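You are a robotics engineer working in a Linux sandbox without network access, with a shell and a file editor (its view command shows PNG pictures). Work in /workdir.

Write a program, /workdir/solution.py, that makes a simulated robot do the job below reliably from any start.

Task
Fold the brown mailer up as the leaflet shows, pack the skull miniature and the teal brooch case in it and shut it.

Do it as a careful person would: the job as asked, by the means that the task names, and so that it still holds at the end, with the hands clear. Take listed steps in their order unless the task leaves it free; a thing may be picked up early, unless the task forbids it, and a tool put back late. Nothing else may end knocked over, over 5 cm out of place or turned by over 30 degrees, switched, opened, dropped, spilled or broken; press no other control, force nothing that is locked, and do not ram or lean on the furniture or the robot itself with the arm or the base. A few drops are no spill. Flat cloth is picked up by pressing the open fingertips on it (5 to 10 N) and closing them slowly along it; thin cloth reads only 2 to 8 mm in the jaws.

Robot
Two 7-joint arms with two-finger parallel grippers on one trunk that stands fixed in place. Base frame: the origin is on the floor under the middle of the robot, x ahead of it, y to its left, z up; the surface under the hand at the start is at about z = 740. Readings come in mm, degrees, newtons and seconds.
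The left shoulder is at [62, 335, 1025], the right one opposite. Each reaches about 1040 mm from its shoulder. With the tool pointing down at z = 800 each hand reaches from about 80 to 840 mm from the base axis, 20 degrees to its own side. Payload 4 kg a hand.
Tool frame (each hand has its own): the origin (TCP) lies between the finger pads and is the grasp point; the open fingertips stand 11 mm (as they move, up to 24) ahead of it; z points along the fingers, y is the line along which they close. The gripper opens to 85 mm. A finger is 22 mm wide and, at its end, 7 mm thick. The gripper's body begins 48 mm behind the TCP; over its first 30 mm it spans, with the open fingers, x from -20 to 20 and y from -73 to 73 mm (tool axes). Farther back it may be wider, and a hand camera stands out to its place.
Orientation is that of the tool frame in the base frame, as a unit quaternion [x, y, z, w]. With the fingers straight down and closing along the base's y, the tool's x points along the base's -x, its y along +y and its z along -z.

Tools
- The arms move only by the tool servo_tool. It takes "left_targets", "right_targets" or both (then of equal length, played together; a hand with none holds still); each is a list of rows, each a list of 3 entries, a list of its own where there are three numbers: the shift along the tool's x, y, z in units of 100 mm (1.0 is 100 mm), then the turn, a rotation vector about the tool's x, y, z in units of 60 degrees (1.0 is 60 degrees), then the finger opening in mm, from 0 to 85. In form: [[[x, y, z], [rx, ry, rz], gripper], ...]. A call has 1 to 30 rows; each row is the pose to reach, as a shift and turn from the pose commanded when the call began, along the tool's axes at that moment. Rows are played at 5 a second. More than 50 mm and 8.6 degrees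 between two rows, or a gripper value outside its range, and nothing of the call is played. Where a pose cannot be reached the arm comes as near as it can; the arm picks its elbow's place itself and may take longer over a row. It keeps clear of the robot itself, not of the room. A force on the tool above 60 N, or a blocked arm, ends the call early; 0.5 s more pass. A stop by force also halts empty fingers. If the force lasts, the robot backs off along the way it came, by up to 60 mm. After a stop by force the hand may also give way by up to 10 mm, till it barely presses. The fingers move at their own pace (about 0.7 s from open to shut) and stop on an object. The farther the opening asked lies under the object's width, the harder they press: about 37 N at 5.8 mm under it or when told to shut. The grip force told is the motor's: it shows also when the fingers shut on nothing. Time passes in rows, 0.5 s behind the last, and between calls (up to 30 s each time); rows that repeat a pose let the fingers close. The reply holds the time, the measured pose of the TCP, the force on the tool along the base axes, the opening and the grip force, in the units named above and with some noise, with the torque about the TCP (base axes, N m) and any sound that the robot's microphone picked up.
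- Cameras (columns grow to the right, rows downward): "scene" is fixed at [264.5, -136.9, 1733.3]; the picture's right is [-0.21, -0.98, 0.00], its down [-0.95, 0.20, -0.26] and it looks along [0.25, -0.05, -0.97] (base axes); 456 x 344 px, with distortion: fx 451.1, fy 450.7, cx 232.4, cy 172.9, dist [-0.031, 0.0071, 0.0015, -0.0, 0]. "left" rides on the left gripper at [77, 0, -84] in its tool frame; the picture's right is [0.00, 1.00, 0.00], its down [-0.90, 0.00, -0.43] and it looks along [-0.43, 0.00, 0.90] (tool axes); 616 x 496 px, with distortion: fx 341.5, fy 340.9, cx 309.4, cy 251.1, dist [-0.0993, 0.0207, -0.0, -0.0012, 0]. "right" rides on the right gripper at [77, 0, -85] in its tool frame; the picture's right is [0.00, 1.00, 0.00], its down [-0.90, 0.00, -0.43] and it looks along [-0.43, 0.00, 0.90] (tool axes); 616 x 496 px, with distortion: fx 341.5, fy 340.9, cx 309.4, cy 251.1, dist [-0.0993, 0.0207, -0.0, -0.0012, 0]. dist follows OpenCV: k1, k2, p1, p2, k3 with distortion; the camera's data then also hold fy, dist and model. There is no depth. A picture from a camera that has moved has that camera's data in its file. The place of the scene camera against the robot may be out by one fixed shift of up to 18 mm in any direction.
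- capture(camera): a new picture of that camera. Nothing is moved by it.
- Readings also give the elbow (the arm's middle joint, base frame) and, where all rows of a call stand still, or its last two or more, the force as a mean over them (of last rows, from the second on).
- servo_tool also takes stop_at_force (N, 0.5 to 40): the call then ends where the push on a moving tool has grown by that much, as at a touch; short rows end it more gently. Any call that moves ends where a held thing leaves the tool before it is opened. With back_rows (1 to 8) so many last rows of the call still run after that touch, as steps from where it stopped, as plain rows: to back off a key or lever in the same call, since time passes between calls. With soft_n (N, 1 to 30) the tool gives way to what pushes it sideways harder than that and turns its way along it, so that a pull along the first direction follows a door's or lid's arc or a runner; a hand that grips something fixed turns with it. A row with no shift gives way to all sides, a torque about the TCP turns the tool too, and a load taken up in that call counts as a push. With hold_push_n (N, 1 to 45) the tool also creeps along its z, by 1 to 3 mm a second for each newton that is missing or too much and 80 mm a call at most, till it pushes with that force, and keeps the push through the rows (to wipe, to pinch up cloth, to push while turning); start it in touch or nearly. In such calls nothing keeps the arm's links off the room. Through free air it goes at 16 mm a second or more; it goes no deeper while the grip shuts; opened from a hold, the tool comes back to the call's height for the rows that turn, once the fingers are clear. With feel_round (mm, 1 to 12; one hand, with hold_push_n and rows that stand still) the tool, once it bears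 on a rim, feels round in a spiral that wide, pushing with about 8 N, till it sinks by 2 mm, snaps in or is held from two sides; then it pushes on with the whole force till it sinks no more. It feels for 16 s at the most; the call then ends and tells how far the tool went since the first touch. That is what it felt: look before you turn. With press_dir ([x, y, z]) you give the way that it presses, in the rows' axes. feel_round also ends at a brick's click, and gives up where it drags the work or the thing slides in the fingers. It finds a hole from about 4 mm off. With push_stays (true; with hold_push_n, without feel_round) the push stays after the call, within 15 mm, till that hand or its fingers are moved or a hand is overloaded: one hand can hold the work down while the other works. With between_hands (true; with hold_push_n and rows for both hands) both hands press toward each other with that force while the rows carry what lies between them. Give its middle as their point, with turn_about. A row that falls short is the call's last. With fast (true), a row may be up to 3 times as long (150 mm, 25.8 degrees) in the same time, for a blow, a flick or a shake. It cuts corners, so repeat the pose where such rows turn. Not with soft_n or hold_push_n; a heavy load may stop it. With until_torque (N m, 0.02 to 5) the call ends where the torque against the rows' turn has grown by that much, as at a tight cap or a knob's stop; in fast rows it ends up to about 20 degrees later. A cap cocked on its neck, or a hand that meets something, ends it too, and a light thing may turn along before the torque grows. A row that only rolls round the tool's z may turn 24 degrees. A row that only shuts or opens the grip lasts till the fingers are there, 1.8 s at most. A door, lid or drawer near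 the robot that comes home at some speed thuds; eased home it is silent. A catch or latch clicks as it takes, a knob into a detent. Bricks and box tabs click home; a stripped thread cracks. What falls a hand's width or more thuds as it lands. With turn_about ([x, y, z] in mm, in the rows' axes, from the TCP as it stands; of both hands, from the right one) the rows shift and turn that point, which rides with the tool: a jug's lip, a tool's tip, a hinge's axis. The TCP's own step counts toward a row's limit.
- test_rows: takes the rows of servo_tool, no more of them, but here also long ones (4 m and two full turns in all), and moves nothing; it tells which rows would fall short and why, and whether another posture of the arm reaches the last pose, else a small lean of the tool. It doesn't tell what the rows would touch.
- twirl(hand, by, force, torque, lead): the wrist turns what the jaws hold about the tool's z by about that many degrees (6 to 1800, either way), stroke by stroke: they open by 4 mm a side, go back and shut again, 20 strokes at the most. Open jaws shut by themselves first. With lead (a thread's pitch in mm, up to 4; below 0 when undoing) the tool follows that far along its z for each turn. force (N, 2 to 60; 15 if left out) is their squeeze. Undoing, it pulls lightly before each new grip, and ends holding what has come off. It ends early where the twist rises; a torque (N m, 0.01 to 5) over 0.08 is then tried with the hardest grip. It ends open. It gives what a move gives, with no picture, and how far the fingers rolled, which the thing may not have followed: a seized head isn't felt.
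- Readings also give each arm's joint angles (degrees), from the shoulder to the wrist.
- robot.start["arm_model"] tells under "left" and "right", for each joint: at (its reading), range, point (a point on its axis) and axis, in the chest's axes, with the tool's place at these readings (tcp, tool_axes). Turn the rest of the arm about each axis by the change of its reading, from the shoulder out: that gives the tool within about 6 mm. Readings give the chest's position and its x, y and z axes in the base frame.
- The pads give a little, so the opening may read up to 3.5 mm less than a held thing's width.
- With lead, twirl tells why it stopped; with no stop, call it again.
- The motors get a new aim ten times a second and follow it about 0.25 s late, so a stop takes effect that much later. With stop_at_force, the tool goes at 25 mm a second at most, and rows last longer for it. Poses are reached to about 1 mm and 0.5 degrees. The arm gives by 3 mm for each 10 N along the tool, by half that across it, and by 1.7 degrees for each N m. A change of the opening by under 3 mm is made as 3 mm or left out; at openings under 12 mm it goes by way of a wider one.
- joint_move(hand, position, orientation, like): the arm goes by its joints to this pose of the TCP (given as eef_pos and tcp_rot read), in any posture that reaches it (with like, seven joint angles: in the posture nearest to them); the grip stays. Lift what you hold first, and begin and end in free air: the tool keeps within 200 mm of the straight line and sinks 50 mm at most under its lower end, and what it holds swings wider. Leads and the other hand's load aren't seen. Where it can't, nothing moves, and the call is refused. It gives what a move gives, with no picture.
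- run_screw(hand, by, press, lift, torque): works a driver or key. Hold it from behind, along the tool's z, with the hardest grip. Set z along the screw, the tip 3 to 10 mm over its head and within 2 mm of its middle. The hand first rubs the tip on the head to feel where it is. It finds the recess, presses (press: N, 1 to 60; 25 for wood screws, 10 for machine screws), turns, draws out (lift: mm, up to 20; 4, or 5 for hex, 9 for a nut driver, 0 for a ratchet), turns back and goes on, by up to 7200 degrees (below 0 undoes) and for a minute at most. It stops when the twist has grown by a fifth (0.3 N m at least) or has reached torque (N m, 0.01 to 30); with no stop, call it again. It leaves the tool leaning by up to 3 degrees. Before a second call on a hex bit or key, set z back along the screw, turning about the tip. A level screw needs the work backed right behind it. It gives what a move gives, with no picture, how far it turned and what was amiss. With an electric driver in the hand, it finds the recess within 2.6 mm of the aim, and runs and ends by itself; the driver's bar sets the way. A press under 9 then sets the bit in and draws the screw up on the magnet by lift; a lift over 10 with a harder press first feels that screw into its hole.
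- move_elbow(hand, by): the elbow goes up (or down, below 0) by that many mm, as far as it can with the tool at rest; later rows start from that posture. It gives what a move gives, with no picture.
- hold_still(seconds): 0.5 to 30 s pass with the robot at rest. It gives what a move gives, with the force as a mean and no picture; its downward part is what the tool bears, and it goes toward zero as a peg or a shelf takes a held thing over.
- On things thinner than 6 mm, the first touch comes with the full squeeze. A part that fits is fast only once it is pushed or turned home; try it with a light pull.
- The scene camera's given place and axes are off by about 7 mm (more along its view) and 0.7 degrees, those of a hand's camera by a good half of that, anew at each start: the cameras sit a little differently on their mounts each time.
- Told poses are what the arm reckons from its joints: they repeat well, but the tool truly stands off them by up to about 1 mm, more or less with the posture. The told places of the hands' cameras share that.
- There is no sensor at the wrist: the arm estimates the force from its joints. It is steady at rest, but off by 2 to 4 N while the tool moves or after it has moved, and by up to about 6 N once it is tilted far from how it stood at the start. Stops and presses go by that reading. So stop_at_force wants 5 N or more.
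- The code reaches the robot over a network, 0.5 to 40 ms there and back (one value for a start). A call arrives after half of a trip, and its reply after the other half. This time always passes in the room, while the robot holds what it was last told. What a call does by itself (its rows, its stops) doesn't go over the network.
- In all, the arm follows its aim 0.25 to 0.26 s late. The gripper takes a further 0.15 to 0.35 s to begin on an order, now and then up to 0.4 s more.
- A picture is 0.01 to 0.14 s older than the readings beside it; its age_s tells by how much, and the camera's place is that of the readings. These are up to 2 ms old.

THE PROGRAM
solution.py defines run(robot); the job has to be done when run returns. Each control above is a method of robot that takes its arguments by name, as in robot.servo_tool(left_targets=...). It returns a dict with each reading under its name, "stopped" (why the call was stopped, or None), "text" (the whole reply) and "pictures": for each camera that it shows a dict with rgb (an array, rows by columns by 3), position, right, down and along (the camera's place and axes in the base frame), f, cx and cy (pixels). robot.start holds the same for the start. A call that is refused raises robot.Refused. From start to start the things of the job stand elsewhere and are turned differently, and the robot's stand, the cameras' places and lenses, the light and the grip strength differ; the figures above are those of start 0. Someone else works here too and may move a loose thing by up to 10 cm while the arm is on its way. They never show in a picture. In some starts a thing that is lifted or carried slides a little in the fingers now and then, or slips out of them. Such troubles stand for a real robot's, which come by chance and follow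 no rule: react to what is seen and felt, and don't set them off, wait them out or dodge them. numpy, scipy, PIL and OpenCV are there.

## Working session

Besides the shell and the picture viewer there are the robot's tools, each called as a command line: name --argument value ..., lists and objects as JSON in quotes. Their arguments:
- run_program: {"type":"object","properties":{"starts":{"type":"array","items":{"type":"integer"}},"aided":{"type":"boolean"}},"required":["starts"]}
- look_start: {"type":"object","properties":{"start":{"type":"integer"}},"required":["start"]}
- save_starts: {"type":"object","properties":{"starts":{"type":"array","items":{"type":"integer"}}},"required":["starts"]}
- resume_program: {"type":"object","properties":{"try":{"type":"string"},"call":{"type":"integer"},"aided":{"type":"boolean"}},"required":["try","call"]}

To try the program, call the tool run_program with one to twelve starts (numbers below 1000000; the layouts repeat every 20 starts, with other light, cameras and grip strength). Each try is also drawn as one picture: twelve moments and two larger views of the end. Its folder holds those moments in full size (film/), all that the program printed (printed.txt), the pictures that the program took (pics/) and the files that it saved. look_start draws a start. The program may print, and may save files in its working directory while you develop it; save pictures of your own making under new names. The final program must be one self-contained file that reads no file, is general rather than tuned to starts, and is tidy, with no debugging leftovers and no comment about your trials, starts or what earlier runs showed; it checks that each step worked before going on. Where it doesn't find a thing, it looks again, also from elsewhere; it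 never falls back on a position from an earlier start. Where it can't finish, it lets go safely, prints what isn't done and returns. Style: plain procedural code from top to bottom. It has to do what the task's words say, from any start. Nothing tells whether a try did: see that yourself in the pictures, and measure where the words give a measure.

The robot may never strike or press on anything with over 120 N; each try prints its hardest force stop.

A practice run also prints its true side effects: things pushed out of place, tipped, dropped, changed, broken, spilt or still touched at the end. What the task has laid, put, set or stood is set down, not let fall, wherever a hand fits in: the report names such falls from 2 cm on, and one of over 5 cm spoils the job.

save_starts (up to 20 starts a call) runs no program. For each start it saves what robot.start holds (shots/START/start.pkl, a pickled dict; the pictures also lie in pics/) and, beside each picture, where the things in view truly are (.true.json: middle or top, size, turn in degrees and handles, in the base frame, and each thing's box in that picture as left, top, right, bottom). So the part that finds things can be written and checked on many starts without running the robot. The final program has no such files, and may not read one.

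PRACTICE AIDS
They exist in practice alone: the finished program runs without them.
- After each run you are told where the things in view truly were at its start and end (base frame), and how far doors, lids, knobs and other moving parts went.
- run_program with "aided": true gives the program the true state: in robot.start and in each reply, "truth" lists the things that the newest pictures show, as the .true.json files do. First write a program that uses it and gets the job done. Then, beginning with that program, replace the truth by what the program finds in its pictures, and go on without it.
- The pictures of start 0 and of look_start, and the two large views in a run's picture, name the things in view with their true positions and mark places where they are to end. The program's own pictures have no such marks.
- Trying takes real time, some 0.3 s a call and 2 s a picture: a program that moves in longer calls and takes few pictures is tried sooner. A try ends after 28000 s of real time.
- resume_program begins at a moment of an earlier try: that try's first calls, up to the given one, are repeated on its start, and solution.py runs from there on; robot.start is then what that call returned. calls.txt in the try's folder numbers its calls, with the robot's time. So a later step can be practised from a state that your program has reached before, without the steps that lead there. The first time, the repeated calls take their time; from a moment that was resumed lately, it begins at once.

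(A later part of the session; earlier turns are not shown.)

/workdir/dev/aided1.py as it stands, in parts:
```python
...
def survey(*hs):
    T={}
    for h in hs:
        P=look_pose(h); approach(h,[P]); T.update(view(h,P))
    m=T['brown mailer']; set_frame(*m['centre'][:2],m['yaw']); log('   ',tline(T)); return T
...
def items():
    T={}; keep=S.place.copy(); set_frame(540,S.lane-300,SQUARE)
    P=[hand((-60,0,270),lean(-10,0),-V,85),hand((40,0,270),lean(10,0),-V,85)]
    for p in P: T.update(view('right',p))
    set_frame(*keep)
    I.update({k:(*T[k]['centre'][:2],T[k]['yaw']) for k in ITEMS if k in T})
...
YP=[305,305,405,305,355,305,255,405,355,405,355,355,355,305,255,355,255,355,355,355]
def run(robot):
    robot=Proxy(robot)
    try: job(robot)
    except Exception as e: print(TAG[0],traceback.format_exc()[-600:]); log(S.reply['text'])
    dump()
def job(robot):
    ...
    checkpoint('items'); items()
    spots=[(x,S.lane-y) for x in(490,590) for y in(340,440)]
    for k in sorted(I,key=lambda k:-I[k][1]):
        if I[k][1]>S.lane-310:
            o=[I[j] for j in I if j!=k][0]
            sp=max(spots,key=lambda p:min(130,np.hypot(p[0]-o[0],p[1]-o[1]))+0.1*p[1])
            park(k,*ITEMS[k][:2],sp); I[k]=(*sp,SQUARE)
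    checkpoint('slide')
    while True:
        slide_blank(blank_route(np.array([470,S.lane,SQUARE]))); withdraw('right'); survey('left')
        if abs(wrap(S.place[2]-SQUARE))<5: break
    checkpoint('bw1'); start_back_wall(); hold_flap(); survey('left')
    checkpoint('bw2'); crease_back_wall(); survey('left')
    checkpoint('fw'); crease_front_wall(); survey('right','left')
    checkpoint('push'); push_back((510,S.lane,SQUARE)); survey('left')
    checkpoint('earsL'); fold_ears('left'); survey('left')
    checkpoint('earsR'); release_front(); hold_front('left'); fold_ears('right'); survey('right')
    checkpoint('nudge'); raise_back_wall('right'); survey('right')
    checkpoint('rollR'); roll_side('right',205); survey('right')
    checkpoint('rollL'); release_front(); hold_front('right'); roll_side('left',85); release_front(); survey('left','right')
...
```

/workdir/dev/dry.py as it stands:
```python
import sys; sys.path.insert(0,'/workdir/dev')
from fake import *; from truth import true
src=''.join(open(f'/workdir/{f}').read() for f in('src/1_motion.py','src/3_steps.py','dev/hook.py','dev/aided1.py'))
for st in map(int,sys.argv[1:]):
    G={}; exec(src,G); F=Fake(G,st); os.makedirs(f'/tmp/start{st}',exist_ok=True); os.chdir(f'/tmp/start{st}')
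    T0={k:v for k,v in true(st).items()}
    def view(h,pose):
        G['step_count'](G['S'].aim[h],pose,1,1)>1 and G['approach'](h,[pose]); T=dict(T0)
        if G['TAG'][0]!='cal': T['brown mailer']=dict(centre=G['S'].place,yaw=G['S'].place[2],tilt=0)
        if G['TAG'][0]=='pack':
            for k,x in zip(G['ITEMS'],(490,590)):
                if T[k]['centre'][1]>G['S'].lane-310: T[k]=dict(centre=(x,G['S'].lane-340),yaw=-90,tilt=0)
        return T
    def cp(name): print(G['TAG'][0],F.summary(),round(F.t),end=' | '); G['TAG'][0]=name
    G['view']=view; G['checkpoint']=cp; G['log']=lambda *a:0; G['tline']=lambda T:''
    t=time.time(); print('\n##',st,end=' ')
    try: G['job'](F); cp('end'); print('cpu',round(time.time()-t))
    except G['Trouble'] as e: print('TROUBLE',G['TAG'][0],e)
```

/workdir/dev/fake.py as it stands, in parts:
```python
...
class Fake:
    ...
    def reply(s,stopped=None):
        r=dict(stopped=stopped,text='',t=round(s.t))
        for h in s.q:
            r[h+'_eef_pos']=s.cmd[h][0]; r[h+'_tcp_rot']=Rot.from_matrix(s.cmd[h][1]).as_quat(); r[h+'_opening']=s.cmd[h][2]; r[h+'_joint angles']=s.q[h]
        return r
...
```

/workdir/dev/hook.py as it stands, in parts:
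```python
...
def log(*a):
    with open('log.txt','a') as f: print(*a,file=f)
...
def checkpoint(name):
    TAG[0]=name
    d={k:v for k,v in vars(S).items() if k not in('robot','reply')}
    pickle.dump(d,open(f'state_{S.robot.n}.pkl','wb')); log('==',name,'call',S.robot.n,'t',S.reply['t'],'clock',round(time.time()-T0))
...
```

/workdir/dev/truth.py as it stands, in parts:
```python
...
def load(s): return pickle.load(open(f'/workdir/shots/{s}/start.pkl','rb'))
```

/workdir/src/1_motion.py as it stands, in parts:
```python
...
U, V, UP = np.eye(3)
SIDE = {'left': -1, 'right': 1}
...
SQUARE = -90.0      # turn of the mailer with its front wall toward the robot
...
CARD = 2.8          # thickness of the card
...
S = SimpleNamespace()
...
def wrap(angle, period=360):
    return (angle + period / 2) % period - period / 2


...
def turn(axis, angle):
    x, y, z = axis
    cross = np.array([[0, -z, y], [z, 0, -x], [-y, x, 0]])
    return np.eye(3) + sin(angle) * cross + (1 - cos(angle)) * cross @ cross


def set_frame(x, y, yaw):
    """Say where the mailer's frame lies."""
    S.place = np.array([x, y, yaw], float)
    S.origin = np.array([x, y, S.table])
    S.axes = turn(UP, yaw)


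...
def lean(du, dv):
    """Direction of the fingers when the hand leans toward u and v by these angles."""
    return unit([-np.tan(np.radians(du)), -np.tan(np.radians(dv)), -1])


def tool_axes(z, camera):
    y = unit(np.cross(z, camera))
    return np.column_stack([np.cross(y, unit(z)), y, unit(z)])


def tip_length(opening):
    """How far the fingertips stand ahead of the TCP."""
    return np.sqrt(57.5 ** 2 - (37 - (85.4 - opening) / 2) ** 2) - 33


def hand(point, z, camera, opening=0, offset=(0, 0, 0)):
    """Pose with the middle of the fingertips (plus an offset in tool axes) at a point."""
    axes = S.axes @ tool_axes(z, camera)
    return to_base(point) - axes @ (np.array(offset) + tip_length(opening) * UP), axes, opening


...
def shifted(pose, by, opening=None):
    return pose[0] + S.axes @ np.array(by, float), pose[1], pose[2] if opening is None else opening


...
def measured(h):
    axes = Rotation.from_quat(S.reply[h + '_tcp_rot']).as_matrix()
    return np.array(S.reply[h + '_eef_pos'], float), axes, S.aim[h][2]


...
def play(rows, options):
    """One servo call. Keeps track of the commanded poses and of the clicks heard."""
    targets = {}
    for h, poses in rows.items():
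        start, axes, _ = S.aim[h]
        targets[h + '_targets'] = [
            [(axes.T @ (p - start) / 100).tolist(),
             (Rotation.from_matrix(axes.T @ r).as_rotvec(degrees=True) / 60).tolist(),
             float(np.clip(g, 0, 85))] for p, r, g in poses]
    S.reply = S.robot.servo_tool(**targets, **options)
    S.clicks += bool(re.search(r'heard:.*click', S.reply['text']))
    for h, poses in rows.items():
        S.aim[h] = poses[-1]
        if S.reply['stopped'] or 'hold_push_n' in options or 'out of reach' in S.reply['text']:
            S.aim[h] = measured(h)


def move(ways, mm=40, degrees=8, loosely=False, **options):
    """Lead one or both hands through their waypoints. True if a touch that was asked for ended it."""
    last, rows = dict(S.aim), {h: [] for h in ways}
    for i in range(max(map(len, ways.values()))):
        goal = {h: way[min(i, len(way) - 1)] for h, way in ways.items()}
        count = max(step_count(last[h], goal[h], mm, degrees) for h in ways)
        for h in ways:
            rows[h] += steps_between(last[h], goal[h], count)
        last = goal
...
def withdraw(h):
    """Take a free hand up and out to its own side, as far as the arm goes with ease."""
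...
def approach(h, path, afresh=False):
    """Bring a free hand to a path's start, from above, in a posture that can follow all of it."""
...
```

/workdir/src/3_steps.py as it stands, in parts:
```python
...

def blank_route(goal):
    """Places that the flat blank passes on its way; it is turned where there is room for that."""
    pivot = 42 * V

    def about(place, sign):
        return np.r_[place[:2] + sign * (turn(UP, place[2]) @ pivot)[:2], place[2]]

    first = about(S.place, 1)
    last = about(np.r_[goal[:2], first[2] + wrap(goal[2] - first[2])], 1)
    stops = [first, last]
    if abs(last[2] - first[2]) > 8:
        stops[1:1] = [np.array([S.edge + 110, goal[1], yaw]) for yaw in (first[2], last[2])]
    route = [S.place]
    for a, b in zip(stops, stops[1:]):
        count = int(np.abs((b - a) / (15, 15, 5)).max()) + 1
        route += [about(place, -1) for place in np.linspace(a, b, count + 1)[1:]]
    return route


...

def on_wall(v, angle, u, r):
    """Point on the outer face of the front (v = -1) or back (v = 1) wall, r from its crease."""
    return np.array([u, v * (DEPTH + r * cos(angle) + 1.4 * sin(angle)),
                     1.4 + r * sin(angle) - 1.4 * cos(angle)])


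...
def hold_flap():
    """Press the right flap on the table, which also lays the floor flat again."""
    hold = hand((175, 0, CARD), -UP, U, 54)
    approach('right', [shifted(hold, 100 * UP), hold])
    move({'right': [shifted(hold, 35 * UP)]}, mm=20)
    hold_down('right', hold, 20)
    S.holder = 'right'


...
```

```bash
cd /workdir; python - <<'E'
s=open('src/1_motion.py').read()
old=s[s.index("    for h, poses in rows.items():\n        S.aim[h] = poses[-1]"):s.index("def move(")]
new='''    astray = 'hold_push_n' in options or 'out of reach' in S.reply['text']
    for h in SIDE:
        if h in rows:
            S.aim[h] = rows[h][-1]
        if S.reply['stopped'] or (astray and h in rows):
            S.aim[h] = measured(h)


'''
s=s.replace(old,new); open('src/1_motion.py','w').write(s)
s=open('src/3_steps.py').read()
old=s[s.index("def blank_route("):s.index("def on_wall(")]
new='''def plan_slide(goal):
    """The next stretch of the flat blank's way, and the two notches (u, v) that steer it."""
    def about_middle(place, sign):
        return np.r_[place[:2] + sign * (turn(UP, place[2]) @ (52 * V))[:2], place[2]]

    def spread(pair, place):
        return abs((turn(UP, place[2]) @ np.r_[np.subtract(*pair), 0])[1])

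    first = about_middle(S.place, 1)
    way = about_middle(goal, 1) - first
    way[2] = wrap(way[2])
    if abs(way[2]) < 3 + min(7, abs(way[0]) / 4):
        pairs = [[(u, np.copysign(52.5, -way[0])) for u in (-125.5, 125.5)]]
    else:
        s = np.sign(way[2])
        pairs = [[(-125.5 * s, 52.5), (125.5 * s, -52.5)], [(67 * s, 208.9), (-125.5 * s, -52.5)]]
        way[0] += interp(abs(way[2]), [25, 50], [0, 30])
        way[2] = np.clip(way[2], -50, 50)
        way[:2] *= min(1, 1.2 * abs(way[2]) / max(1, np.linalg.norm(way[:2])))
    count = int(np.abs(way / (15, 15, 5)).max()) + 2
    route = [about_middle(place, -1) for place in np.linspace(first, first + way, count)]
    pair = max(pairs, key=lambda p: min(230, *(spread(p, place) for place in route)))
    return [place for place in route if spread(pair, place) > 150], pair


def slide_blank(route, notches):
    """Steer the blank over the table between two fingertips set in its notches."""
    def in_notch(place, notch, camera, gap=0.0):
        axes = turn(UP, place[2])
        point = np.r_[place[:2], S.table] + axes @ (*notch, 0)
        tool = tool_axes([interp(point[0], [680, 740], [0, 0.14]), 0, -1], camera)
        for normal, extra in (*zip((axes[:, :2] * np.sign(notch)).T, (gap, gap)), (UP, 0)):
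            point = point + normal * (np.abs(tool.T @ normal) @ (11, 7, 0) + extra)
        return point - tool[:, 2] * tip_length(0), tool, 0

    ways = {}
    notches = sorted(notches, key=lambda notch: in_notch(route[0], notch, U)[0][1])
    for h, notch in zip(('right', 'left'), notches):
        camera = -SIDE[h] * U
        beside = in_notch(route[0], notch, camera, 6)
        way = [beside] + [in_notch(place, notch, camera) for place in route]
        approach(h, [shifted(beside, 25 * UP)] + way)
        move({h: [shifted(beside, 5 * UP)]})
        height = -0.5
        if move({h: [shifted(beside, -5 * UP)]}, mm=2, stop_at_force=6):
            height = np.clip(measured(h)[0][2] - beside[0][2] - 0.5, -1.5, 0.5)
        away = in_notch(route[-1], notch, camera, 4)
        ways[h] = [shifted(pose, height * UP) for pose in way] + [shifted(away, 3 * UP), shifted(away, 40 * UP)]
    move({h: way[:2] for h, way in ways.items()}, mm=4)
    move({h: way[2:] for h, way in ways.items()}, mm=10)
    set_frame(*route[-1][:2], wrap(route[-1][2]))


'''
s=s.replace(old,new).replace("hold = hand((175, 0, CARD), -UP, U, 54)","hold = hand((176, 0, CARD), lean(14, 0), U, 54)")
open('src/3_steps.py','w').write(s)
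s=open('dev/aided1.py').read()
old=s[s.index("    while True:\n        slide_blank"):s.index("    checkpoint('bw1')")]
new='''    goal=np.array([463,S.lane,SQUARE])
    for i in range(7):
        slide_blank(*plan_slide(goal)); log('planned',S.place); withdraw('right'); survey('left')
        if (np.abs(wrap(S.place-goal))<(12,15,4)).all(): break
    if STOP=='slide': return
'''
s=s.replace(old,new).replace("def run(robot):","STOP=''\ndef run(robot):")
open('dev/aided1.py','w').write(s)
s=open('dev/fake.py').read()
s=s.replace("s.cmd[h][2]; r[h+'_joint","(s.cmd[h][2] if s.cmd[h][2]>1 or not s.G['TAG'][0] in('items','pack') else 48); r[h+'_joint")
open('dev/fake.py','w').write(s)
s=open('dev/dry.py').read()
s=s.replace("G['log']=lambda *a:0","G['log']=lambda *a:a[0]=='planned' and print(a[1].round(),end=' ')")
open('dev/dry.py','w').write(s)
E
python dev/dry.py 15 12 6 9 2>&1 | cut -c1-520
```

```text
## 15   J 0 | cal l:11(j7) r:25(j7) J wall 89 33 | items r:6(j5) Jrrrrrrrrrrrrrrrrrrrrrrrrrrr z993 x739 y-311..-55 wall 117 178 | [578.  73. -90.] [463.  64. -90.] slide l:11(j7) r:8(j5) Jrrr z988 x733 y-267..-76 225 | bw1 l:16(j6) r:22(j4) Jrrr z998 x726 y-205..-41 267 | bw2 l:26(j4) J 290 | fw l:8(j7) r:17(j7) Jrrrlll z987 x740 y-237..425 wall 105 349 | push l:31(j5) r:18(j7) Jrrr z995 x727 y-198..-43 369 | earsL l:14(j4) Jl z1007 x449 y103..247 394 | earsR l:16(j5) r:14(j6) Jl z997 x450 y246..290 432 | nudge r:1
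shut l:18(j5) r:24(j6) Jllll z988 x731 y200..480 730 | cpu 9

## 12   J 0 | cal l:16(j7) r:22(j7) J wall 104 33 | items r:9(j5) Jrrrrrrrrrrrrrrrrrrrrrrrrrrrr z988 x732 y-301..-61 wall 101 182 | [ 525.  112. -157.] [ 495.   79. -107.] [473.  64. -90.] slide l:15(j6) r:8(j5) Jrrr z987 x732 y-267..-77 250 | bw1 l:14(j6) r:23(j4) Jrrr z997 x725 y-204..-40 292 | bw2 l:28(j4) J 316 | fw l:5(j7) r:17(j7) Jrrrlll z987 x739 y-237..432 wall 108 375 | push l:32(j5) r:18(j7) Jrrr z995 x727 y-197..-42 394 | earsL l:14(j4) Jl z1007 x449 y103..247 420 | earsR l:16(j5) r:14(j6) Jl z997 x450 
shut l:18(j5) r:24(j6) Jllll z988 x731 y200..480 750 | cpu 10

## 6   J 0 | cal l:6(j7) r:32(j7) J 34 | items r:13(j5) Jrrrrrrrrrrrrrrrrrrrrrrrrrrr z994 x740 y-434..-202 178 | [500. -17. -90.] [463. -36. -90.] slide l:6(j7) r:13(j5) J 213 | bw1 l:11(j6) r:10(j4) Jrrrrrl z984 x740 y-369..224 268 | bw2 l:30(j4) J 291 | fw l:26(j6) r:-1(j5) Jrrrr z990 x738 y-385..-187 339 | push l:43(j6) r:19(j5) Jr z997 x450 y-262..-220 354 | earsL l:16(j4) Jlll z1009 x667 y-45..148 387 | earsR l:17(j5) r:14(j4) Jlllr z976 x697 y-262..190 433 | nudge r:16(j6) J 443 | rollR l:32(j5) r:12(j5) J 46
shut l:22(j7) r:19(j5) Jllllll z990 x734 y83..343 841 | cpu 13

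## 9   J 0 | cal l:21(j7) r:32(j6) J wall 84 33 | items r:7(j5) Jrrrrrrrrrrrrrrrrrrrrrrrrrrrr z987 x745 y-293..-39 wall 84 189 | [498.  77. -90.] [463.  80. -90.] slide l:21(j7) r:9(j5) Jrrr z988 x731 y-245..-55 235 | bw1 l:16(j6) r:24(j4) Jrrr z997 x723 y-184..-20 wall 124 277 | bw2 l:27(j4) J 301 | fw l:14(j7) r:20(j7) Jrrr z987 x722 y-216..-11 wall 101 348 | push l:14(j7) r:20(j7) Jrrr z996 x724 y-172..-20 368 | earsL l:8(j7) Jlll z994 x746 y97..354 402 | earsR l:16(j5) r:15(j6) Jl z997 x450 y262..306 439 | nudg
shut l:16(j5) r:26(j6) Jllll z988 x731 y218..503 742 | cpu 9
```

```bash
cd /workdir; cat src/1_motion.py src/3_steps.py dev/hook.py dev/aided1.py > solution.py; python -c "import ast;ast.parse(open('/workdir/solution.py').read())"
```

```text
(no output)
```

run_program --starts '[15,12,6,9]' --aided true

```text
start 15: the program ran to its end; ended at 583 s after 283 calls; force stops 0; side effects: none; picture: runs/047_start15/film.png
truly, at the start (base frame, mm): brown mailer middle [591.0, 65.0, 741.0], turned -80.0 degrees; skull miniature middle [518.0, -284.0, 748.0], turned -144.0 degrees; brown mailer inside top [594.0, 66.0, 743.0], turned -80.0 degrees; teal brooch case middle [501.0, -114.0, 748.0], turned -95.0 degrees; brown mailer left front ear middle [495.0, 152.0, 741.0], turned to -0.0 degrees (shut 90.0, open 0.0); brown mailer left wall top middle [565.0, 208.0, 741.0], turned to -0.0 degrees (shut 90.0, open 0.0); brown mailer left outer wall middle [571.0, 176.0, 741.0], turned to -0.0 degrees (shut 90.0, open 0.0); brown mailer left inner wall middle [559.0, 239.0, 741.0], turned to -0.0 degrees (shut 90.0, open 0.0); brown mailer front wall middle [512.0, 51.0, 741.0], turned to 0.0 degrees (shut 90.0, open 0.0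); brown mailer left back ear middle [650.0, 180.0, 741.0], turned to 0.0 degrees (shut 90.0, open 0.0); press platen middle [598.0, 355.0, 761.0], turned 0.0 degrees; brown mailer back wall middle [670.0, 79.0, 741.0], turned to -0.0 degrees (shut 90.0, open 0.0); leaflet middle [802.0, -325.0, 873.0], turned -90.0 degrees; brown mailer right inner wall middle [622.0, -109.0, 741.0], turned to -0.0 degrees (shut 90.0, open 0.0); brown mailer left lid wing middle [731.0, 185.0, 741.0], turned to 0.0 degrees (shut 90.0, open 0.0); brown mailer right wall top middle [616.0, -78.0, 741.0], turned to -0.0 degrees (shut 90.0, open 0.0)
truly, at the end (base frame, mm): brown mailer middle [506.0, 63.0, 741.0], turned -92.0 degrees; brown mailer right wall top middle [503.0, -17.0, 799.0], turned to 94.0 degrees (shut 90.0, open 0.0); brown mailer left wall top middle [509.0, 143.0, 799.0], turned to 94.0 degrees (shut 90.0, open 0.0); brown mailer right lid wing middle [505.0, -4.0, 777.0], turned to 103.3 degrees (shut 90.0, open 0.0); brown mailer right outer wall middle [503.0, -21.0, 771.0], turned to 89.5 degrees (shut 90.0, open 0.0); brown mailer right inner wall middle [503.0, -13.0, 771.0], turned to 85.3 degrees (shut 90.0, open 0.0); brown mailer lid middle [507.0, 63.0, 798.0], turned to 91.5 degrees (shut 90.0, open 0.0); brown mailer left lid wing middle [510.0, 131.0, 777.0], turned to 99.8 degrees (shut 90.0, open 0.0); brown mailer left outer wall middle [509.0, 146.0, 771.0], turned to 89.5 degrees (shut 90.0, open 0.0); brown mailer left inner wall middle [509.0, 139.0, 771.0], turned to 85.3 degrees (shut 90.0, open 0.0); brown mailer left front ear middle [480.0, 144.0, 769.0], turned to 89.4 degrees (shut 90.0, open 0.0); brown mailer back wall middle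 [557.0, 61.0, 771.0], turned to 90.7 degrees (shut 90.0, open 0.0); brown mailer tuck flap middle [457.0, 65.0, 770.0], turned to 88.0 degrees (shut 90.0, open 0.0); brown mailer front wall middle [454.0, 65.0, 770.0], turned to 89.7 degrees (shut 90.0, open 0.0); press platen middle [598.0, 355.0, 761.0], turned 0.0 degrees; yellow painting block middle [500.0, 540.0, 749.0], turned -90.0 degrees
truly, parts that move: brown mailer left front ear turns from 90 (shut) to 0 (open) degrees: -0 at the start, -66.4 to 171.8 on the way, 89.4 at the end; brown mailer left wall top turns from 90 (shut) to 0 (open) degrees: -0 at the start, -0 to 94.3 on the way, 94 at the end; brown mailer left outer wall turns from 90 (shut) to 0 (open) degrees: -0 at the start, -0 to 90.2 on the way, 89.5 at the end; brown mailer left inner wall turns from 90 (shut) to 0 (open) degrees: -0 at the start, -0.1 to 100.8 on the way, 85.3 at the end; brown mailer front wall turns from 90 (shut) to 0 (open) degrees: 0 at the start, 0 to 157.4 on the way, 89.7 at the end; brown mailer left back ear turns from 90 (shut) to 0 (open) degrees: 0 at the start, -78.8 to 162.3 on the way, 89.4 at the end; brown mailer back wall turns from 90 (shut) to 0 (open) degrees: -0 at the start, -0 to 164.9 on the way, 90.7 at the end; brown mailer right inner wall turns from 90 (shut) to 0 (open) degrees: -0 at the start, -0.4 to 99.8 on the way, 85.3 at the end
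[506.0, 63.0] -92 t0 BW=91 FW=90 LBE=89 LIW=85 LLW=100 LOW=90 LWT=94 L=92 RBE=89 RFE=89 RIW=85 RLW=103 ROW=90 RWT=94 TF=88 clicks 2

start 12: the program ran to its end; ended at 167 s after 95 calls; force stops 0; side effects: art mailer back is still touched; picture: runs/047_start12/film.png
truly, at the start (base frame, mm): brown mailer middle [593.0, 97.0, 741.0], turned 153.0 degrees; skull miniature middle [555.0, -234.0, 748.0], turned -17.0 degrees; brown mailer inside top [592.0, 93.0, 743.0], turned 153.0 degrees; teal brooch case middle [462.0, -343.0, 748.0], turned -7.0 degrees; brown mailer right front ear middle [538.0, 214.0, 741.0], turned to -0.0 degrees (shut 90.0, open 0.0); brown mailer right wall top middle [464.0, 163.0, 741.0], turned to -0.0 degrees (shut 90.0, open 0.0); brown mailer right outer wall middle [493.0, 148.0, 741.0], turned to -0.0 degrees (shut 90.0, open 0.0); brown mailer right inner wall middle [436.0, 177.0, 741.0], turned to -0.0 degrees (shut 90.0, open 0.0); brown mailer front wall middle [630.0, 168.0, 741.0], turned to 0.0 degrees (shut 90.0, open 0.0); brown mailer right back ear middle [466.0, 73.0, 741.0], turned to 0.0 degrees (shut 90.0, open 0.0); press platen middle [598.0, 355.0, 761.0], turned 0.0 degrees; brown mailer back wall middle [557.0, 25.0, 741.0], turned to -0.0 degrees (shut 90.0, open 0.0); brown mailer right lid wing middle [438.0, -3.0, 741.0], turned to 0.0 degrees (shut 90.0, open 0.0); brown mailer tuck flap middle [487.0, -112.0, 741.0], turned to -0.0 degrees (shut 90.0, open 0.0); brown mailer left front ear middle [721.0, 121.0, 741.0], turned to -0.0 degrees (shut 90.0, open 0.0); brown mailer left outer wall middle [694.0, 46.0, 741.0], turned to -0.0 degrees (shut 90.0, open 0.0)
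truly, at the end (base frame, mm): brown mailer middle [465.0, 60.0, 742.0], turned -90.0 degrees; skull miniature middle [513.0, -208.0, 748.0], turned -41.0 degrees; brown mailer inside top [469.0, 60.0, 743.0], turned -90.0 degrees; teal brooch case middle [462.0, -343.0, 748.0], turned -7.0 degrees; brown mailer back wall middle [545.0, 60.0, 741.0], turned to 0.1 degrees (shut 90.0, open 0.0); brown mailer left back ear middle [544.0, 162.0, 742.0], turned to 0.4 degrees (shut 90.0, open 0.0); brown mailer front wall middle [385.0, 60.0, 742.0], turned to 0.0 degrees (shut 90.0, open 0.0); brown mailer left lid wing middle [624.0, 153.0, 742.0], turned to 0.3 degrees (shut 90.0, open 0.0); brown mailer lid middle [624.0, 60.0, 741.0], turned to 0.1 degrees (shut 90.0, open 0.0); brown mailer left outer wall middle [464.0, 172.0, 742.0], turned to 0.1 degrees (shut 90.0, open 0.0); brown mailer right front ear middle [386.0, -43.0, 742.0], turned to 0.1 degrees (shut 90.0, open 0.0); brown mailer left wall top middle [464.0, 205.0, 742.0], turned to 0.3 degrees (shut 90.0, open 0.0); brown mailer left front ear middle [385.0, 162.0, 742.0], turned to 0.1 degrees (shut 90.0, open 0.0); brown mailer right back ear middle [544.0, -42.0, 742.0], turned to 0.3 degrees (shut 90.0, open 0.0); brown mailer tuck flap middle [699.0, 60.0, 742.0], turned to 0.1 degrees (shut 90.0, open 0.0); brown mailer left inner wall middle [464.0, 236.0, 742.0], turned to -0.1 degrees (shut 90.0, open 0.0)
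truly, parts that move: brown mailer right front ear turns from 90 (shut) to 0 (open) degrees: -0 at the start, -0 to 0.1 on the way, 0.1 at the end; brown mailer right wall top turns from 90 (shut) to 0 (open) degrees: -0 at the start, -0 to -0 on the way, -0 at the end; brown mailer right outer wall turns from 90 (shut) to 0 (open) degrees: -0 at the start, -0.1 to 0.2 on the way, 0.2 at the end; brown mailer right inner wall turns from 90 (shut) to 0 (open) degrees: -0 at the start, -0 to -0 on the way, -0 at the end; brown mailer front wall turns from 90 (shut) to 0 (open) degrees: 0 at the start, -0.2 to 0 on the way, 0 at the end; brown mailer right back ear turns from 90 (shut) to 0 (open) degrees: 0 at the start, 0 to 0.3 on the way, 0.3 at the end; brown mailer back wall turns from 90 (shut) to 0 (open) degrees: -0 at the start, -0 to 0.1 on the way, 0.1 at the end; brown mailer right lid wing turns from 90 (shut) to 0 (open) degrees: 0 at the start, 0 to 0.7 on the way, 0.7 at the end
bw1 Traceback (most recent call last):
  File "solution.py", line 762, in run
    try: job(robot)
         ~~~^^^^^^^
  File "solution.py", line 783, in job
    checkpoint('bw1'); start_back_wall(); hold_flap(); survey('left')
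                       ~~~~~~~~~~~~~~~^^
  File "solution.py", line 420, in start_back_wall
    move({'right': way_in})
    ~~~~^^^^^^^^^^^^^^^^^^^
  File "solution.py", line 180, in move
    raise Trouble('a pose is out of reach')
<run_path>.Trouble: a pose is out of reach

start 6: the program ran to its end; ended at 638 s after 303 calls; force stops 0; side effects: none; picture: runs/047_start6/film.png
truly, at the start (base frame, mm): brown mailer middle [514.0, -21.0, 741.0], turned -78.0 degrees; skull miniature middle [500.0, -289.0, 748.0], turned 171.0 degrees; brown mailer inside top [518.0, -20.0, 743.0], turned -78.0 degrees; teal brooch case middle [468.0, -408.0, 748.0], turned 24.0 degrees; leaflet middle [721.0, -416.0, 873.0], turned -96.0 degrees; brown mailer left front ear middle [415.0, 63.0, 741.0], turned to -0.0 degrees (shut 90.0, open 0.0); brown mailer front wall middle [435.0, -37.0, 741.0], turned to 0.0 degrees (shut 90.0, open 0.0); brown mailer left outer wall middle [491.0, 89.0, 741.0], turned to -0.0 degrees (shut 90.0, open 0.0); brown mailer left wall top middle [484.0, 121.0, 741.0], turned to -0.0 degrees (shut 90.0, open 0.0); brown mailer right front ear middle [457.0, -137.0, 741.0], turned to -0.0 degrees (shut 90.0, open 0.0); brown mailer left inner wall middle [478.0, 152.0, 741.0], turned to -0.0 degrees (shut 90.0, open 0.0); brown mailer left back ear middle [570.0, 95.0, 741.0], turned to 0.0 degrees (shut 90.0, open 0.0); brown mailer right outer wall middle [536.0, -131.0, 741.0], turned to -0.0 degrees (shut 90.0, open 0.0); brown mailer back wall middle [593.0, -5.0, 741.0], turned to -0.0 degrees (shut 90.0, open 0.0); brown mailer right wall top middle [543.0, -163.0, 741.0], turned to -0.0 degrees (shut 90.0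, open 0.0); brown mailer right inner wall middle [549.0, -194.0, 741.0], turned to -0.0 degrees (shut 90.0, open 0.0)
truly, at the end (base frame, mm): brown mailer middle [508.0, -35.0, 741.0], turned -93.0 degrees; brown mailer right wall top middle [505.0, -116.0, 799.0], turned to 94.0 degrees (shut 90.0, open 0.0); brown mailer left wall top middle [512.0, 45.0, 799.0], turned to 93.6 degrees (shut 90.0, open 0.0); brown mailer right lid wing middle [507.0, -103.0, 778.0], turned to 103.3 degrees (shut 90.0, open 0.0); brown mailer right outer wall middle [505.0, -119.0, 771.0], turned to 89.5 degrees (shut 90.0, open 0.0); brown mailer right inner wall middle [505.0, -112.0, 771.0], turned to 85.3 degrees (shut 90.0, open 0.0); brown mailer lid middle [509.0, -36.0, 798.0], turned to 90.9 degrees (shut 90.0, open 0.0); brown mailer left lid wing middle [513.0, 33.0, 777.0], turned to 99.1 degrees (shut 90.0, open 0.0); brown mailer left outer wall middle [512.0, 48.0, 771.0], turned to 89.5 degrees (shut 90.0, open 0.0); brown mailer left inner wall middle [512.0, 41.0, 771.0], turned to 85.7 degrees (shut 90.0, open 0.0); brown mailer back wall middle [560.0, -38.0, 771.0], turned to 90.6 degrees (shut 90.0, open 0.0); brown mailer tuck flap middle [460.0, -33.0, 771.0], turned to 88.7 degrees (shut 90.0, open 0.0); brown mailer front wall middle [457.0, -33.0, 770.0], turned to 89.8 degrees (shut 90.0, open 0.0); press platen middle [598.0, 255.0, 761.0], turned 0.0 degrees; leaflet middle [725.0, -417.0, 873.0], turned -96.0 degrees; yellow painting block middle [500.0, 440.0, 749.0], turned -90.0 degrees
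truly, parts that move: brown mailer left front ear turns from 90 (shut) to 0 (open) degrees: -0 at the start, -66.9 to 172 on the way, 89.4 at the end; brown mailer front wall turns from 90 (shut) to 0 (open) degrees: 0 at the start, 0 to 157.6 on the way, 89.8 at the end; brown mailer left outer wall turns from 90 (shut) to 0 (open) degrees: -0 at the start, -0 to 90.4 on the way, 89.5 at the end; brown mailer left wall top turns from 90 (shut) to 0 (open) degrees: -0 at the start, -0 to 93.9 on the way, 93.6 at the end; brown mailer right front ear turns from 90 (shut) to 0 (open) degrees: -0 at the start, -55.5 to 171.1 on the way, 89.4 at the end; brown mailer left inner wall turns from 90 (shut) to 0 (open) degrees: -0 at the start, -0 to 100 on the way, 85.7 at the end; brown mailer left back ear turns from 90 (shut) to 0 (open) degrees: 0 at the start, -78.8 to 162.2 on the way, 89.4 at the end; brown mailer right outer wall turns from 90 (shut) to 0 (open) degrees: -0 at the start, -0.3 to 90.4 on the way, 89.5 at the end
[508.0, -35.0] -93 t0 BW=91 FW=90 LBE=89 LIW=86 LLW=99 LOW=90 LWT=94 L=91 RBE=89 RFE=89 RIW=85 RLW=103 ROW=90 RWT=94 TF=89 clicks 2

start 9: the program ran to its end; ended at 624 s after 310 calls; force stops 0; side effects: none; picture: runs/047_start9/film.png
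truly, at the start (base frame, mm): brown mailer middle [534.0, 51.0, 741.0], turned -64.0 degrees; skull miniature middle [509.0, -217.0, 748.0], turned -139.0 degrees; brown mailer inside top [538.0, 53.0, 743.0], turned -64.0 degrees; teal brooch case middle [616.0, -231.0, 748.0], turned 44.0 degrees; brown mailer left wall top middle [471.0, 181.0, 741.0], turned to -0.0 degrees (shut 90.0, open 0.0); brown mailer left outer wall middle [485.0, 152.0, 741.0], turned to -0.0 degrees (shut 90.0, open 0.0); brown mailer left back ear middle [561.0, 178.0, 741.0], turned to 0.0 degrees (shut 90.0, open 0.0); brown mailer left inner wall middle [457.0, 210.0, 741.0], turned to -0.0 degrees (shut 90.0, open 0.0); brown mailer left front ear middle [418.0, 109.0, 741.0], turned to -0.0 degrees (shut 90.0, open 0.0); brown mailer left lid wing middle [637.0, 204.0, 741.0], turned to 0.0 degrees (shut 90.0, open 0.0); brown mailer back wall middle [607.0, 86.0, 741.0], turned to -0.0 degrees (shut 90.0, open 0.0); brown mailer front wall middle [462.0, 16.0, 741.0], turned to 0.0 degrees (shut 90.0, open 0.0); brown mailer lid middle [678.0, 120.0, 741.0], turned to -0.0 degrees (shut 90.0, open 0.0); brown mailer right front ear middle [508.0, -76.0, 741.0], turned to -0.0 degrees (shut 90.0, open 0.0); press platen middle [598.0, 405.0, 761.0], turned 0.0 degrees; brown mailer right inner wall middle [611.0, -108.0, 741.0], turned to -0.0 degrees (shut 90.0, open 0.0)
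truly, at the end (base frame, mm): brown mailer right wall top middle [509.0, -4.0, 800.0], turned to 89.5 degrees (shut 90.0, open 0.0); brown mailer left wall top middle [513.0, 157.0, 799.0], turned to 93.8 degrees (shut 90.0, open 0.0); brown mailer right lid wing middle [510.0, 9.0, 777.0], turned to 103.3 degrees (shut 90.0, open 0.0); brown mailer right outer wall middle [509.0, -7.0, 771.0], turned to 89.5 degrees (shut 90.0, open 0.0); brown mailer right inner wall middle [509.0, 0.0, 771.0], turned to 89.8 degrees (shut 90.0, open 0.0); brown mailer right front ear middle [480.0, -3.0, 769.0], turned to 89.4 degrees (shut 90.0, open 0.0); brown mailer lid middle [511.0, 76.0, 797.0], turned to 91.3 degrees (shut 90.0, open 0.0); brown mailer left lid wing middle [514.0, 145.0, 776.0], turned to 99.7 degrees (shut 90.0, open 0.0); brown mailer left outer wall middle [513.0, 160.0, 771.0], turned to 89.5 degrees (shut 90.0, open 0.0); brown mailer left inner wall middle [513.0, 153.0, 771.0], turned to 85.5 degrees (shut 90.0, open 0.0); brown mailer left front ear middle [484.0, 157.0, 769.0], turned to 89.4 degrees (shut 90.0, open 0.0); brown mailer back wall middle [562.0, 75.0, 771.0], turned to 91.3 degrees (shut 90.0, open 0.0); brown mailer tuck flap middle [462.0, 78.0, 769.0], turned to 88.2 degrees (shut 90.0, open 0.0); brown mailer front wall middle [459.0, 78.0, 770.0], turned to 89.1 degrees (shut 90.0, open 0.0); press platen middle [598.0, 405.0, 761.0], turned 0.0 degrees; leaflet middle [771.0, -282.0, 873.0], turned -92.0 degrees
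truly, parts that move: brown mailer left wall top turns from 90 (shut) to 0 (open) degrees: -0 at the start, -0 to 94.3 on the way, 93.8 at the end; brown mailer left outer wall turns from 90 (shut) to 0 (open) degrees: -0 at the start, -0 to 89.9 on the way, 89.5 at the end; brown mailer left back ear turns from 90 (shut) to 0 (open) degrees: 0 at the start, -78.8 to 162.8 on the way, 89.5 at the end; brown mailer left inner wall turns from 90 (shut) to 0 (open) degrees: -0 at the start, -0 to 108.7 on the way, 85.5 at the end; brown mailer left front ear turns from 90 (shut) to 0 (open) degrees: -0 at the start, -60.9 to 172 on the way, 89.4 at the end; brown mailer left lid wing turns from 90 (shut) to 0 (open) degrees: 0 at the start, 0 to 172 on the way, 99.7 at the end; brown mailer back wall turns from 90 (shut) to 0 (open) degrees: -0 at the start, -0 to 163.7 on the way, 91.3 at the end; brown mailer front wall turns from 90 (shut) to 0 (open) degrees: 0 at the start, 0 to 155.7 on the way, 89.1 at the end
[511.0, 77.0] -91 t0 BW=91 FW=89 LBE=90 LFE=89 LIW=86 LLW=100 LOW=90 LWT=94 L=91 RBE=89 RFE=89 RIW=90 RLW=103 ROW=90 RWT=90 TF=88 clicks 2
```

```bash
cd /workdir; for d in $(ls -d runs/* | tail -4); do echo "#### $d"; grep -v '^left_\|^right_\|^chest' $d/log.txt | cut -c1-220 ; done
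```

```text
#### runs/047_start12
== cal call 0 t 0.0 clock 0
== items call 23 t 33.9 clock 39
== slide call 41 t 63.4 clock 71
planned [ 524.7  111.9 -157. ]
    [575.0, 112.0] -180 t0 
planned [ 505.2   97.4 -130. ]
    [485.0, 95.0] -131 t0 RLW=1
planned [482.2  64.  -90. ]
    [479.0, 55.0] -88 t0 
planned [463.  64. -90.]
    [461.0, 64.0] -90 t0 
== bw1 call 89 t 157.2 clock 207
  ! 95 ["right hand out of reach, approached as far as the arm can: row 4 (row 4: the arm would meet the robot's body; short by 10.0 mm and 2.0 degrees)"]
t: 167.5
right hand out of reach, approached as far as the arm can: row 4 (row 4: the arm would meet the robot's body; short by 10.0 mm and 2.0 degrees)
right joints allow a turn about the tool's z of: [0.0, -130.0]
#### runs/047_start15
== cal call 0 t 0.0 clock 0
== items call 23 t 33.7 clock 39
== slide call 41 t 63.0 clock 69
planned [578.2  73.1 -90. ]
    [578.0, 74.0] -90 t0 
planned [463.  64. -90.]
    [463.0, 64.0] -90 t0 LBE=1 RBE=1
== bw1 call 64 t 104.4 clock 127
    [483.0, 55.0] -90 t0 BW=38 FW=1 RBE=1
== bw2 call 87 t 157.2 clock 203
    [487.0, 55.0] -91 t0 BW=92 FW=1 LLW=1 L=1 RBE=-39 RFE=1
== fw call 95 t 181.3 clock 251
    [489.0, 54.0] -90 t0 BW=91 FW=89 LBE=-39 LFE=-34 LLW=1 L=1 RBE=-39 RFE=-28
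== push call 118 t 236.2 clock 387
    [510.0, 65.0] -90 t0 BW=89 FW=90 LFE=-34 LLW=1 L=1 RBE=-39 RFE=-28
== earsL call 129 t 255.2 clock 425
    [510.0, 65.0] -90 t0 BW=80 FW=90 LBE=82 LFE=87 LLW=1 L=1 RBE=-38 RFE=-28
== earsR call 141 t 290.3 clock 568
    [510.0, 65.0] -90 t0 BW=80 FW=90 LBE=82 LFE=87 LLW=1 L=1 RBE=82 RFE=88
== nudge call 154 t 326.8 clock 712
    [510.0, 64.0] -90 t0 BW=91 FW=90 LBE=82 LFE=87 LLW=1 L=1 RBE=82 RFE=88 RLW=1
== rollR call 160 t 338.1 clock 764
  ! 167 ['heard: click']
    [510.0, 65.0] -90 t0 BW=89 FW=90 LBE=82 LFE=87 LIW=1 LLW=1 LOW=1 LWT=1 L=1 RFE=89 RIW=85 RWT=94
== rollL call 173 t 367.0 clock 893
  ! 186 ['heard: click']
    [509.0, 65.0] -90 t0 LBE=89 LIW=85 LLW=1 LOW=90 LWT=94 L=1 RBE=89 RFE=89 RIW=86 RLW=1 ROW=90 RWT=94
== pack call 195 t 416.2 clock 1054
    [509.0, 65.0] -90 t0 LFE=89 LLW=1 LOW=90 LWT=94 L=1 RBE=89 RFE=89 RIW=86 RLW=1 ROW=90 RWT=94
[([518.0, -284.0, 748.0], -144.0, 0), ([512.0, 98.0, 751.0], -90.0, 0)]
    [509.0, 65.0] -90 t0 LFE=89 LLW=1 LOW=90 LWT=94 L=1 RBE=89 RFE=89 RIW=86 RLW=1 ROW=90 RWT=94
[([511.0, 36.0, 751.0], -90.0, 0), ([511.0, 103.0, 751.0], -90.0, 0)]
== wings call 234 t 465.4 clock 1157
    [506.0, 68.0] -92 t0 LBE=89 LIW=85 LLW=100 LOW=90 LWT=94 L=-1 RBE=89 RFE=89 RIW=86 RLW=104 ROW=90 RWT=94 TF=48
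== hold call 261 t 533.9 clock 1357
    [506.0, 68.0] -92 t0 BW=90 FW=90 LLW=100 LWT=94 L=-1 RBE=90 RFE=90 RIW=86 RLW=104 ROW=90 RWT=94 TF=48
== shut call 268 t 544.2 clock 1379
    [506.0, 63.0] -92 t0 BW=91 FW=90 LBE=89 LIW=85 LLW=100 LOW=90 LWT=94 L=92 RBE=89 RFE=89 RIW=85 RLW=103 ROW=90 RWT=94 TF=88
#### runs/047_start6
== cal call 0 t 0.0 clock 0
== items call 23 t 37.0 clock 41
== slide call 41 t 66.8 clock 71
planned [500.1 -16.8 -90. ]
    [500.0, -17.0] -90 t0 
planned [463. -36. -90.]
    [462.0, -36.0] -90 t0 
== bw1 call 64 t 106.5 clock 123
    [479.0, -45.0] -89 t0 BW=41 FW=1
== bw2 call 90 t 170.0 clock 214
    [479.0, -45.0] -89 t0 BW=92 FW=1 LLW=1 L=1 RBE=-39 RFE=1
== fw call 98 t 195.4 clock 265
    [480.0, -46.0] -88 t0 BW=90 FW=89 LBE=-39 LFE=-35 LLW=1 L=1 RBE=-39 RFE=-28
== push call 122 t 251.8 clock 422
    [510.0, -36.0] -90 t0 BW=89 FW=90 LFE=-34 LLW=1 L=1 RBE=-39 RFE=-28
== earsL call 131 t 267.0 clock 455
    [511.0, -36.0] -90 t0 BW=80 FW=90 LBE=81 LFE=88 LLW=1 L=1 RBE=-37 RFE=-28
== earsR call 143 t 301.6 clock 602
    [511.0, -36.0] -90 t0 BW=78 FW=90 LBE=81 LFE=88 LLW=1 L=1 RBE=82 RFE=87
== nudge call 162 t 351.7 clock 794
    [511.0, -36.0] -90 t0 BW=91 FW=90 LBE=81 LFE=88 LLW=1 L=1 RBE=82 RFE=87 RLW=1
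== rollR call 168 t 362.6 clock 843
  ! 178 ['heard: click']
    [511.0, -36.0] -90 t0 BW=89 FW=90 LBE=81 LFE=88 LIW=1 LLW=1 LOW=1 LWT=1 L=1 RFE=89 RIW=85 RWT=94
== rollL call 181 t 391.4 clock 977
  ! 193 ['heard: click']
    [511.0, -35.0] -90 t0 LBE=89 LIW=85 LLW=1 LOW=90 LWT=94 L=1 RBE=89 RFE=89 RIW=85 RLW=1 ROW=90 RWT=94
== pack call 203 t 441.2 clock 1148
    [511.0, -35.0] -90 t0 LFE=89 LLW=1 LOW=90 LWT=94 L=1 RBE=89 RFE=89 RIW=85 RLW=1 ROW=90 RWT=94
[([591.0, -377.0, 748.0], 90.0, 0), ([516.0, -3.0, 751.0], 0.0, 0)]
    [511.0, -35.0] -90 t0 LFE=89 LLW=1 LOW=90 LWT=94 L=1 RBE=89 RFE=89 RIW=85 RLW=1 ROW=90 RWT=94
[([515.0, -66.0, 751.0], 90.0, 0), ([515.0, 0.0, 751.0], 0.0, 0)]
== wings call 250 t 510.1 clock 1267
    [509.0, -31.0] -92 t0 LBE=89 LIW=85 LLW=99 LOW=90 LWT=94 L=-1 RBE=89 RFE=89 RIW=85 RLW=103 ROW=90 RWT=94 TF=48
== hold call 277 t 579.3 clock 1460
    [509.0, -31.0] -92 t0 BW=90 FW=90 LLW=99 LWT=94 L=-1 RBE=90 RFE=90 RIW=85 RLW=103 ROW=90 RWT=94 TF=48
== shut call 284 t 589.4 clock 1484
    [508.0, -35.0] -93 t0 BW=91 FW=90 LBE=89 LIW=86 LLW=99 LOW=90 LWT=94 L=91 RBE=89 RFE=89 RIW=85 RLW=103 ROW=90 RWT=94 TF=89
#### runs/047_start9
== cal call 0 t 0.0 clock 0
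== items call 23 t 34.3 clock 39
missed skull miniature 0.0
== slide call 67 t 114.3 clock 118
planned [497.7  76.8 -90. ]
    [503.0, 80.0] -88 t0 
planned [463.  80. -90.]
    [462.0, 80.0] -90 t0 
== bw1 call 90 t 154.2 clock 171
    [479.0, 70.0] -89 t0 BW=39 FW=1
== bw2 call 111 t 198.7 clock 234
    [473.0, 71.0] -87 t0 BW=92 FW=1 LLW=1 RBE=-39
== fw call 119 t 222.8 clock 286
    [456.0, 73.0] -87 t0 BW=86 FW=89 LBE=-39 LFE=-30 LLW=1 RBE=-39 RFE=-29
== push call 142 t 276.0 clock 440
    [510.0, 80.0] -90 t0 BW=86 FW=90 LFE=-30 LLW=1 RBE=-39 RFE=-29
== earsL call 153 t 295.3 clock 480
    [510.0, 79.0] -90 t0 BW=80 FW=90 LBE=83 LFE=88 LLW=1 RBE=-37 RFE=-29
== earsR call 165 t 330.1 clock 622
    [510.0, 80.0] -90 t0 BW=79 FW=90 LBE=83 LFE=88 LLW=1 RBE=81 RFE=87
== nudge call 178 t 363.9 clock 764
    [510.0, 79.0] -90 t0 BW=91 FW=90 LBE=83 LFE=88 LLW=1 L=1 RBE=81 RFE=87 RLW=1
== rollR call 184 t 374.5 clock 812
  ! 192 ['heard: click']
    [510.0, 80.0] -90 t0 BW=89 FW=90 LBE=83 LFE=88 LIW=1 LLW=1 LOW=1 LWT=1 L=1 RFE=89 RIW=90 RWT=90
== rollL call 197 t 402.4 clock 940
  ! 212 ['heard: click']
    [510.0, 80.0] -90 t0 LBE=89 LIW=85 LLW=1 LOW=90 LWT=94 L=1 RBE=89 RFE=89 RIW=90 RLW=1 ROW=90 RWT=90
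== pack call 219 t 451.2 clock 1106
    [510.0, 80.0] -90 t0 LFE=89 LLW=1 LOW=90 LWT=94 L=1 RBE=89 RFE=89 RIW=90 RLW=1 ROW=90 RWT=90
[([489.0, -261.0, 748.0], -90.0, 0), ([514.0, 112.0, 751.0], 0.0, 0)]
    [510.0, 80.0] -90 t0 LFE=89 LLW=1 LOW=90 LWT=94 L=1 RBE=89 RFE=89 RIW=90 RLW=1 ROW=90 RWT=90
[([514.0, 48.0, 751.0], -90.0, 0), ([514.0, 114.0, 751.0], 0.0, 0)]
== wings call 258 t 496.8 clock 1200
    [511.0, 80.0] -91 t0 LBE=89 LIW=85 LLW=100 LOW=90 LWT=94 L=-1 RBE=89 RFE=89 RIW=90 RLW=103 ROW=90 RWT=90 TF=48
== hold call 288 t 574.9 clock 1413
    [511.0, 80.0] -91 t0 BW=90 FW=90 LLW=100 LWT=94 L=-1 RBE=90 RFE=90 RIW=90 RLW=103 ROW=90 RWT=90 TF=48
== shut call 295 t 585.0 clock 1436
    [511.0, 77.0] -91 t0 BW=91 FW=89 LBE=90 LFE=89 LIW=86 LLW=100 LOW=90 LWT=94 L=91 RBE=89 RFE=89 RIW=90 RLW=103 ROW=90 RWT=90 TF=88
```

```bash
cd /workdir; python - <<'E'
import pickle,glob,numpy as np
np.set_printoptions(precision=0,suppress=True,linewidth=200)
for run in sorted(glob.glob('runs/04[67]*')):
    C=pickle.load(open(run+'/calls.pkl','rb')); k=0
    for n,tag,name,kw,r in C:
        if tag=='bw1' and 'right_targets' in kw and r['right_eef_pos'][2]<745 or (tag=='fw' and 'right_targets' in kw and r['right_eef_pos'][2]<745): print(run[5:],n,tag,np.array(r['right_eef_pos']),np.array(r['right_joint angles']),np.array(r['right_elbow']))
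E
```

```text
046_start6 72 bw1 [364. -66. 731.] [ 68.  58. -10. 125.  92.  56.  25.] [ 197.   -2. 1250.]
046_start6 109 fw [358. -96. 735.] [ 56.  61. -21. 138. 112.  69.  10.] [ 268.  -29. 1233.]
046_start9 75 bw1 [359.  37. 730.] [ 81.  59.   2. 107.  72.  49.  46.] [ 122.   24. 1243.]
046_start9 110 fw [367.  15. 733.] [  91.   58.   20.  118.  -97.  -29. -148.] [  58.   26. 1249.]
047_start12 95 bw1 [305.  36. 738.] [ 93.  57.  11. 107.  55.  45.  52.] [  48.   24. 1252.]
047_start15 72 bw1 [343.  37. 731.] [ 62.  64. -28. 104.  82.  74.  41.] [ 239.    2. 1212.]
047_start15 107 fw [364.  25. 732.] [ 85.  57.  10. 110.  68.  40.  43.] [  97.   23. 1251.]
047_start6 72 bw1 [341. -62. 732.] [ 66.  59. -17. 123.  87.  62.  25.] [ 209.   -2. 1242.]
047_start6 111 fw [356. -79. 732.] [ 60.  59. -20. 130.  98.  64.  15.] [ 243.  -21. 1244.]
047_start9 96 bw1 [342.  54. 731.] [ 79.  60.  -4. 101.  67.  56.  49.] [ 135.   26. 1236.]
047_start9 131 fw [352.  33. 733.] [ 88.  57.  12. 112.  71.  38.  41.] [  78.   23. 1253.]
```

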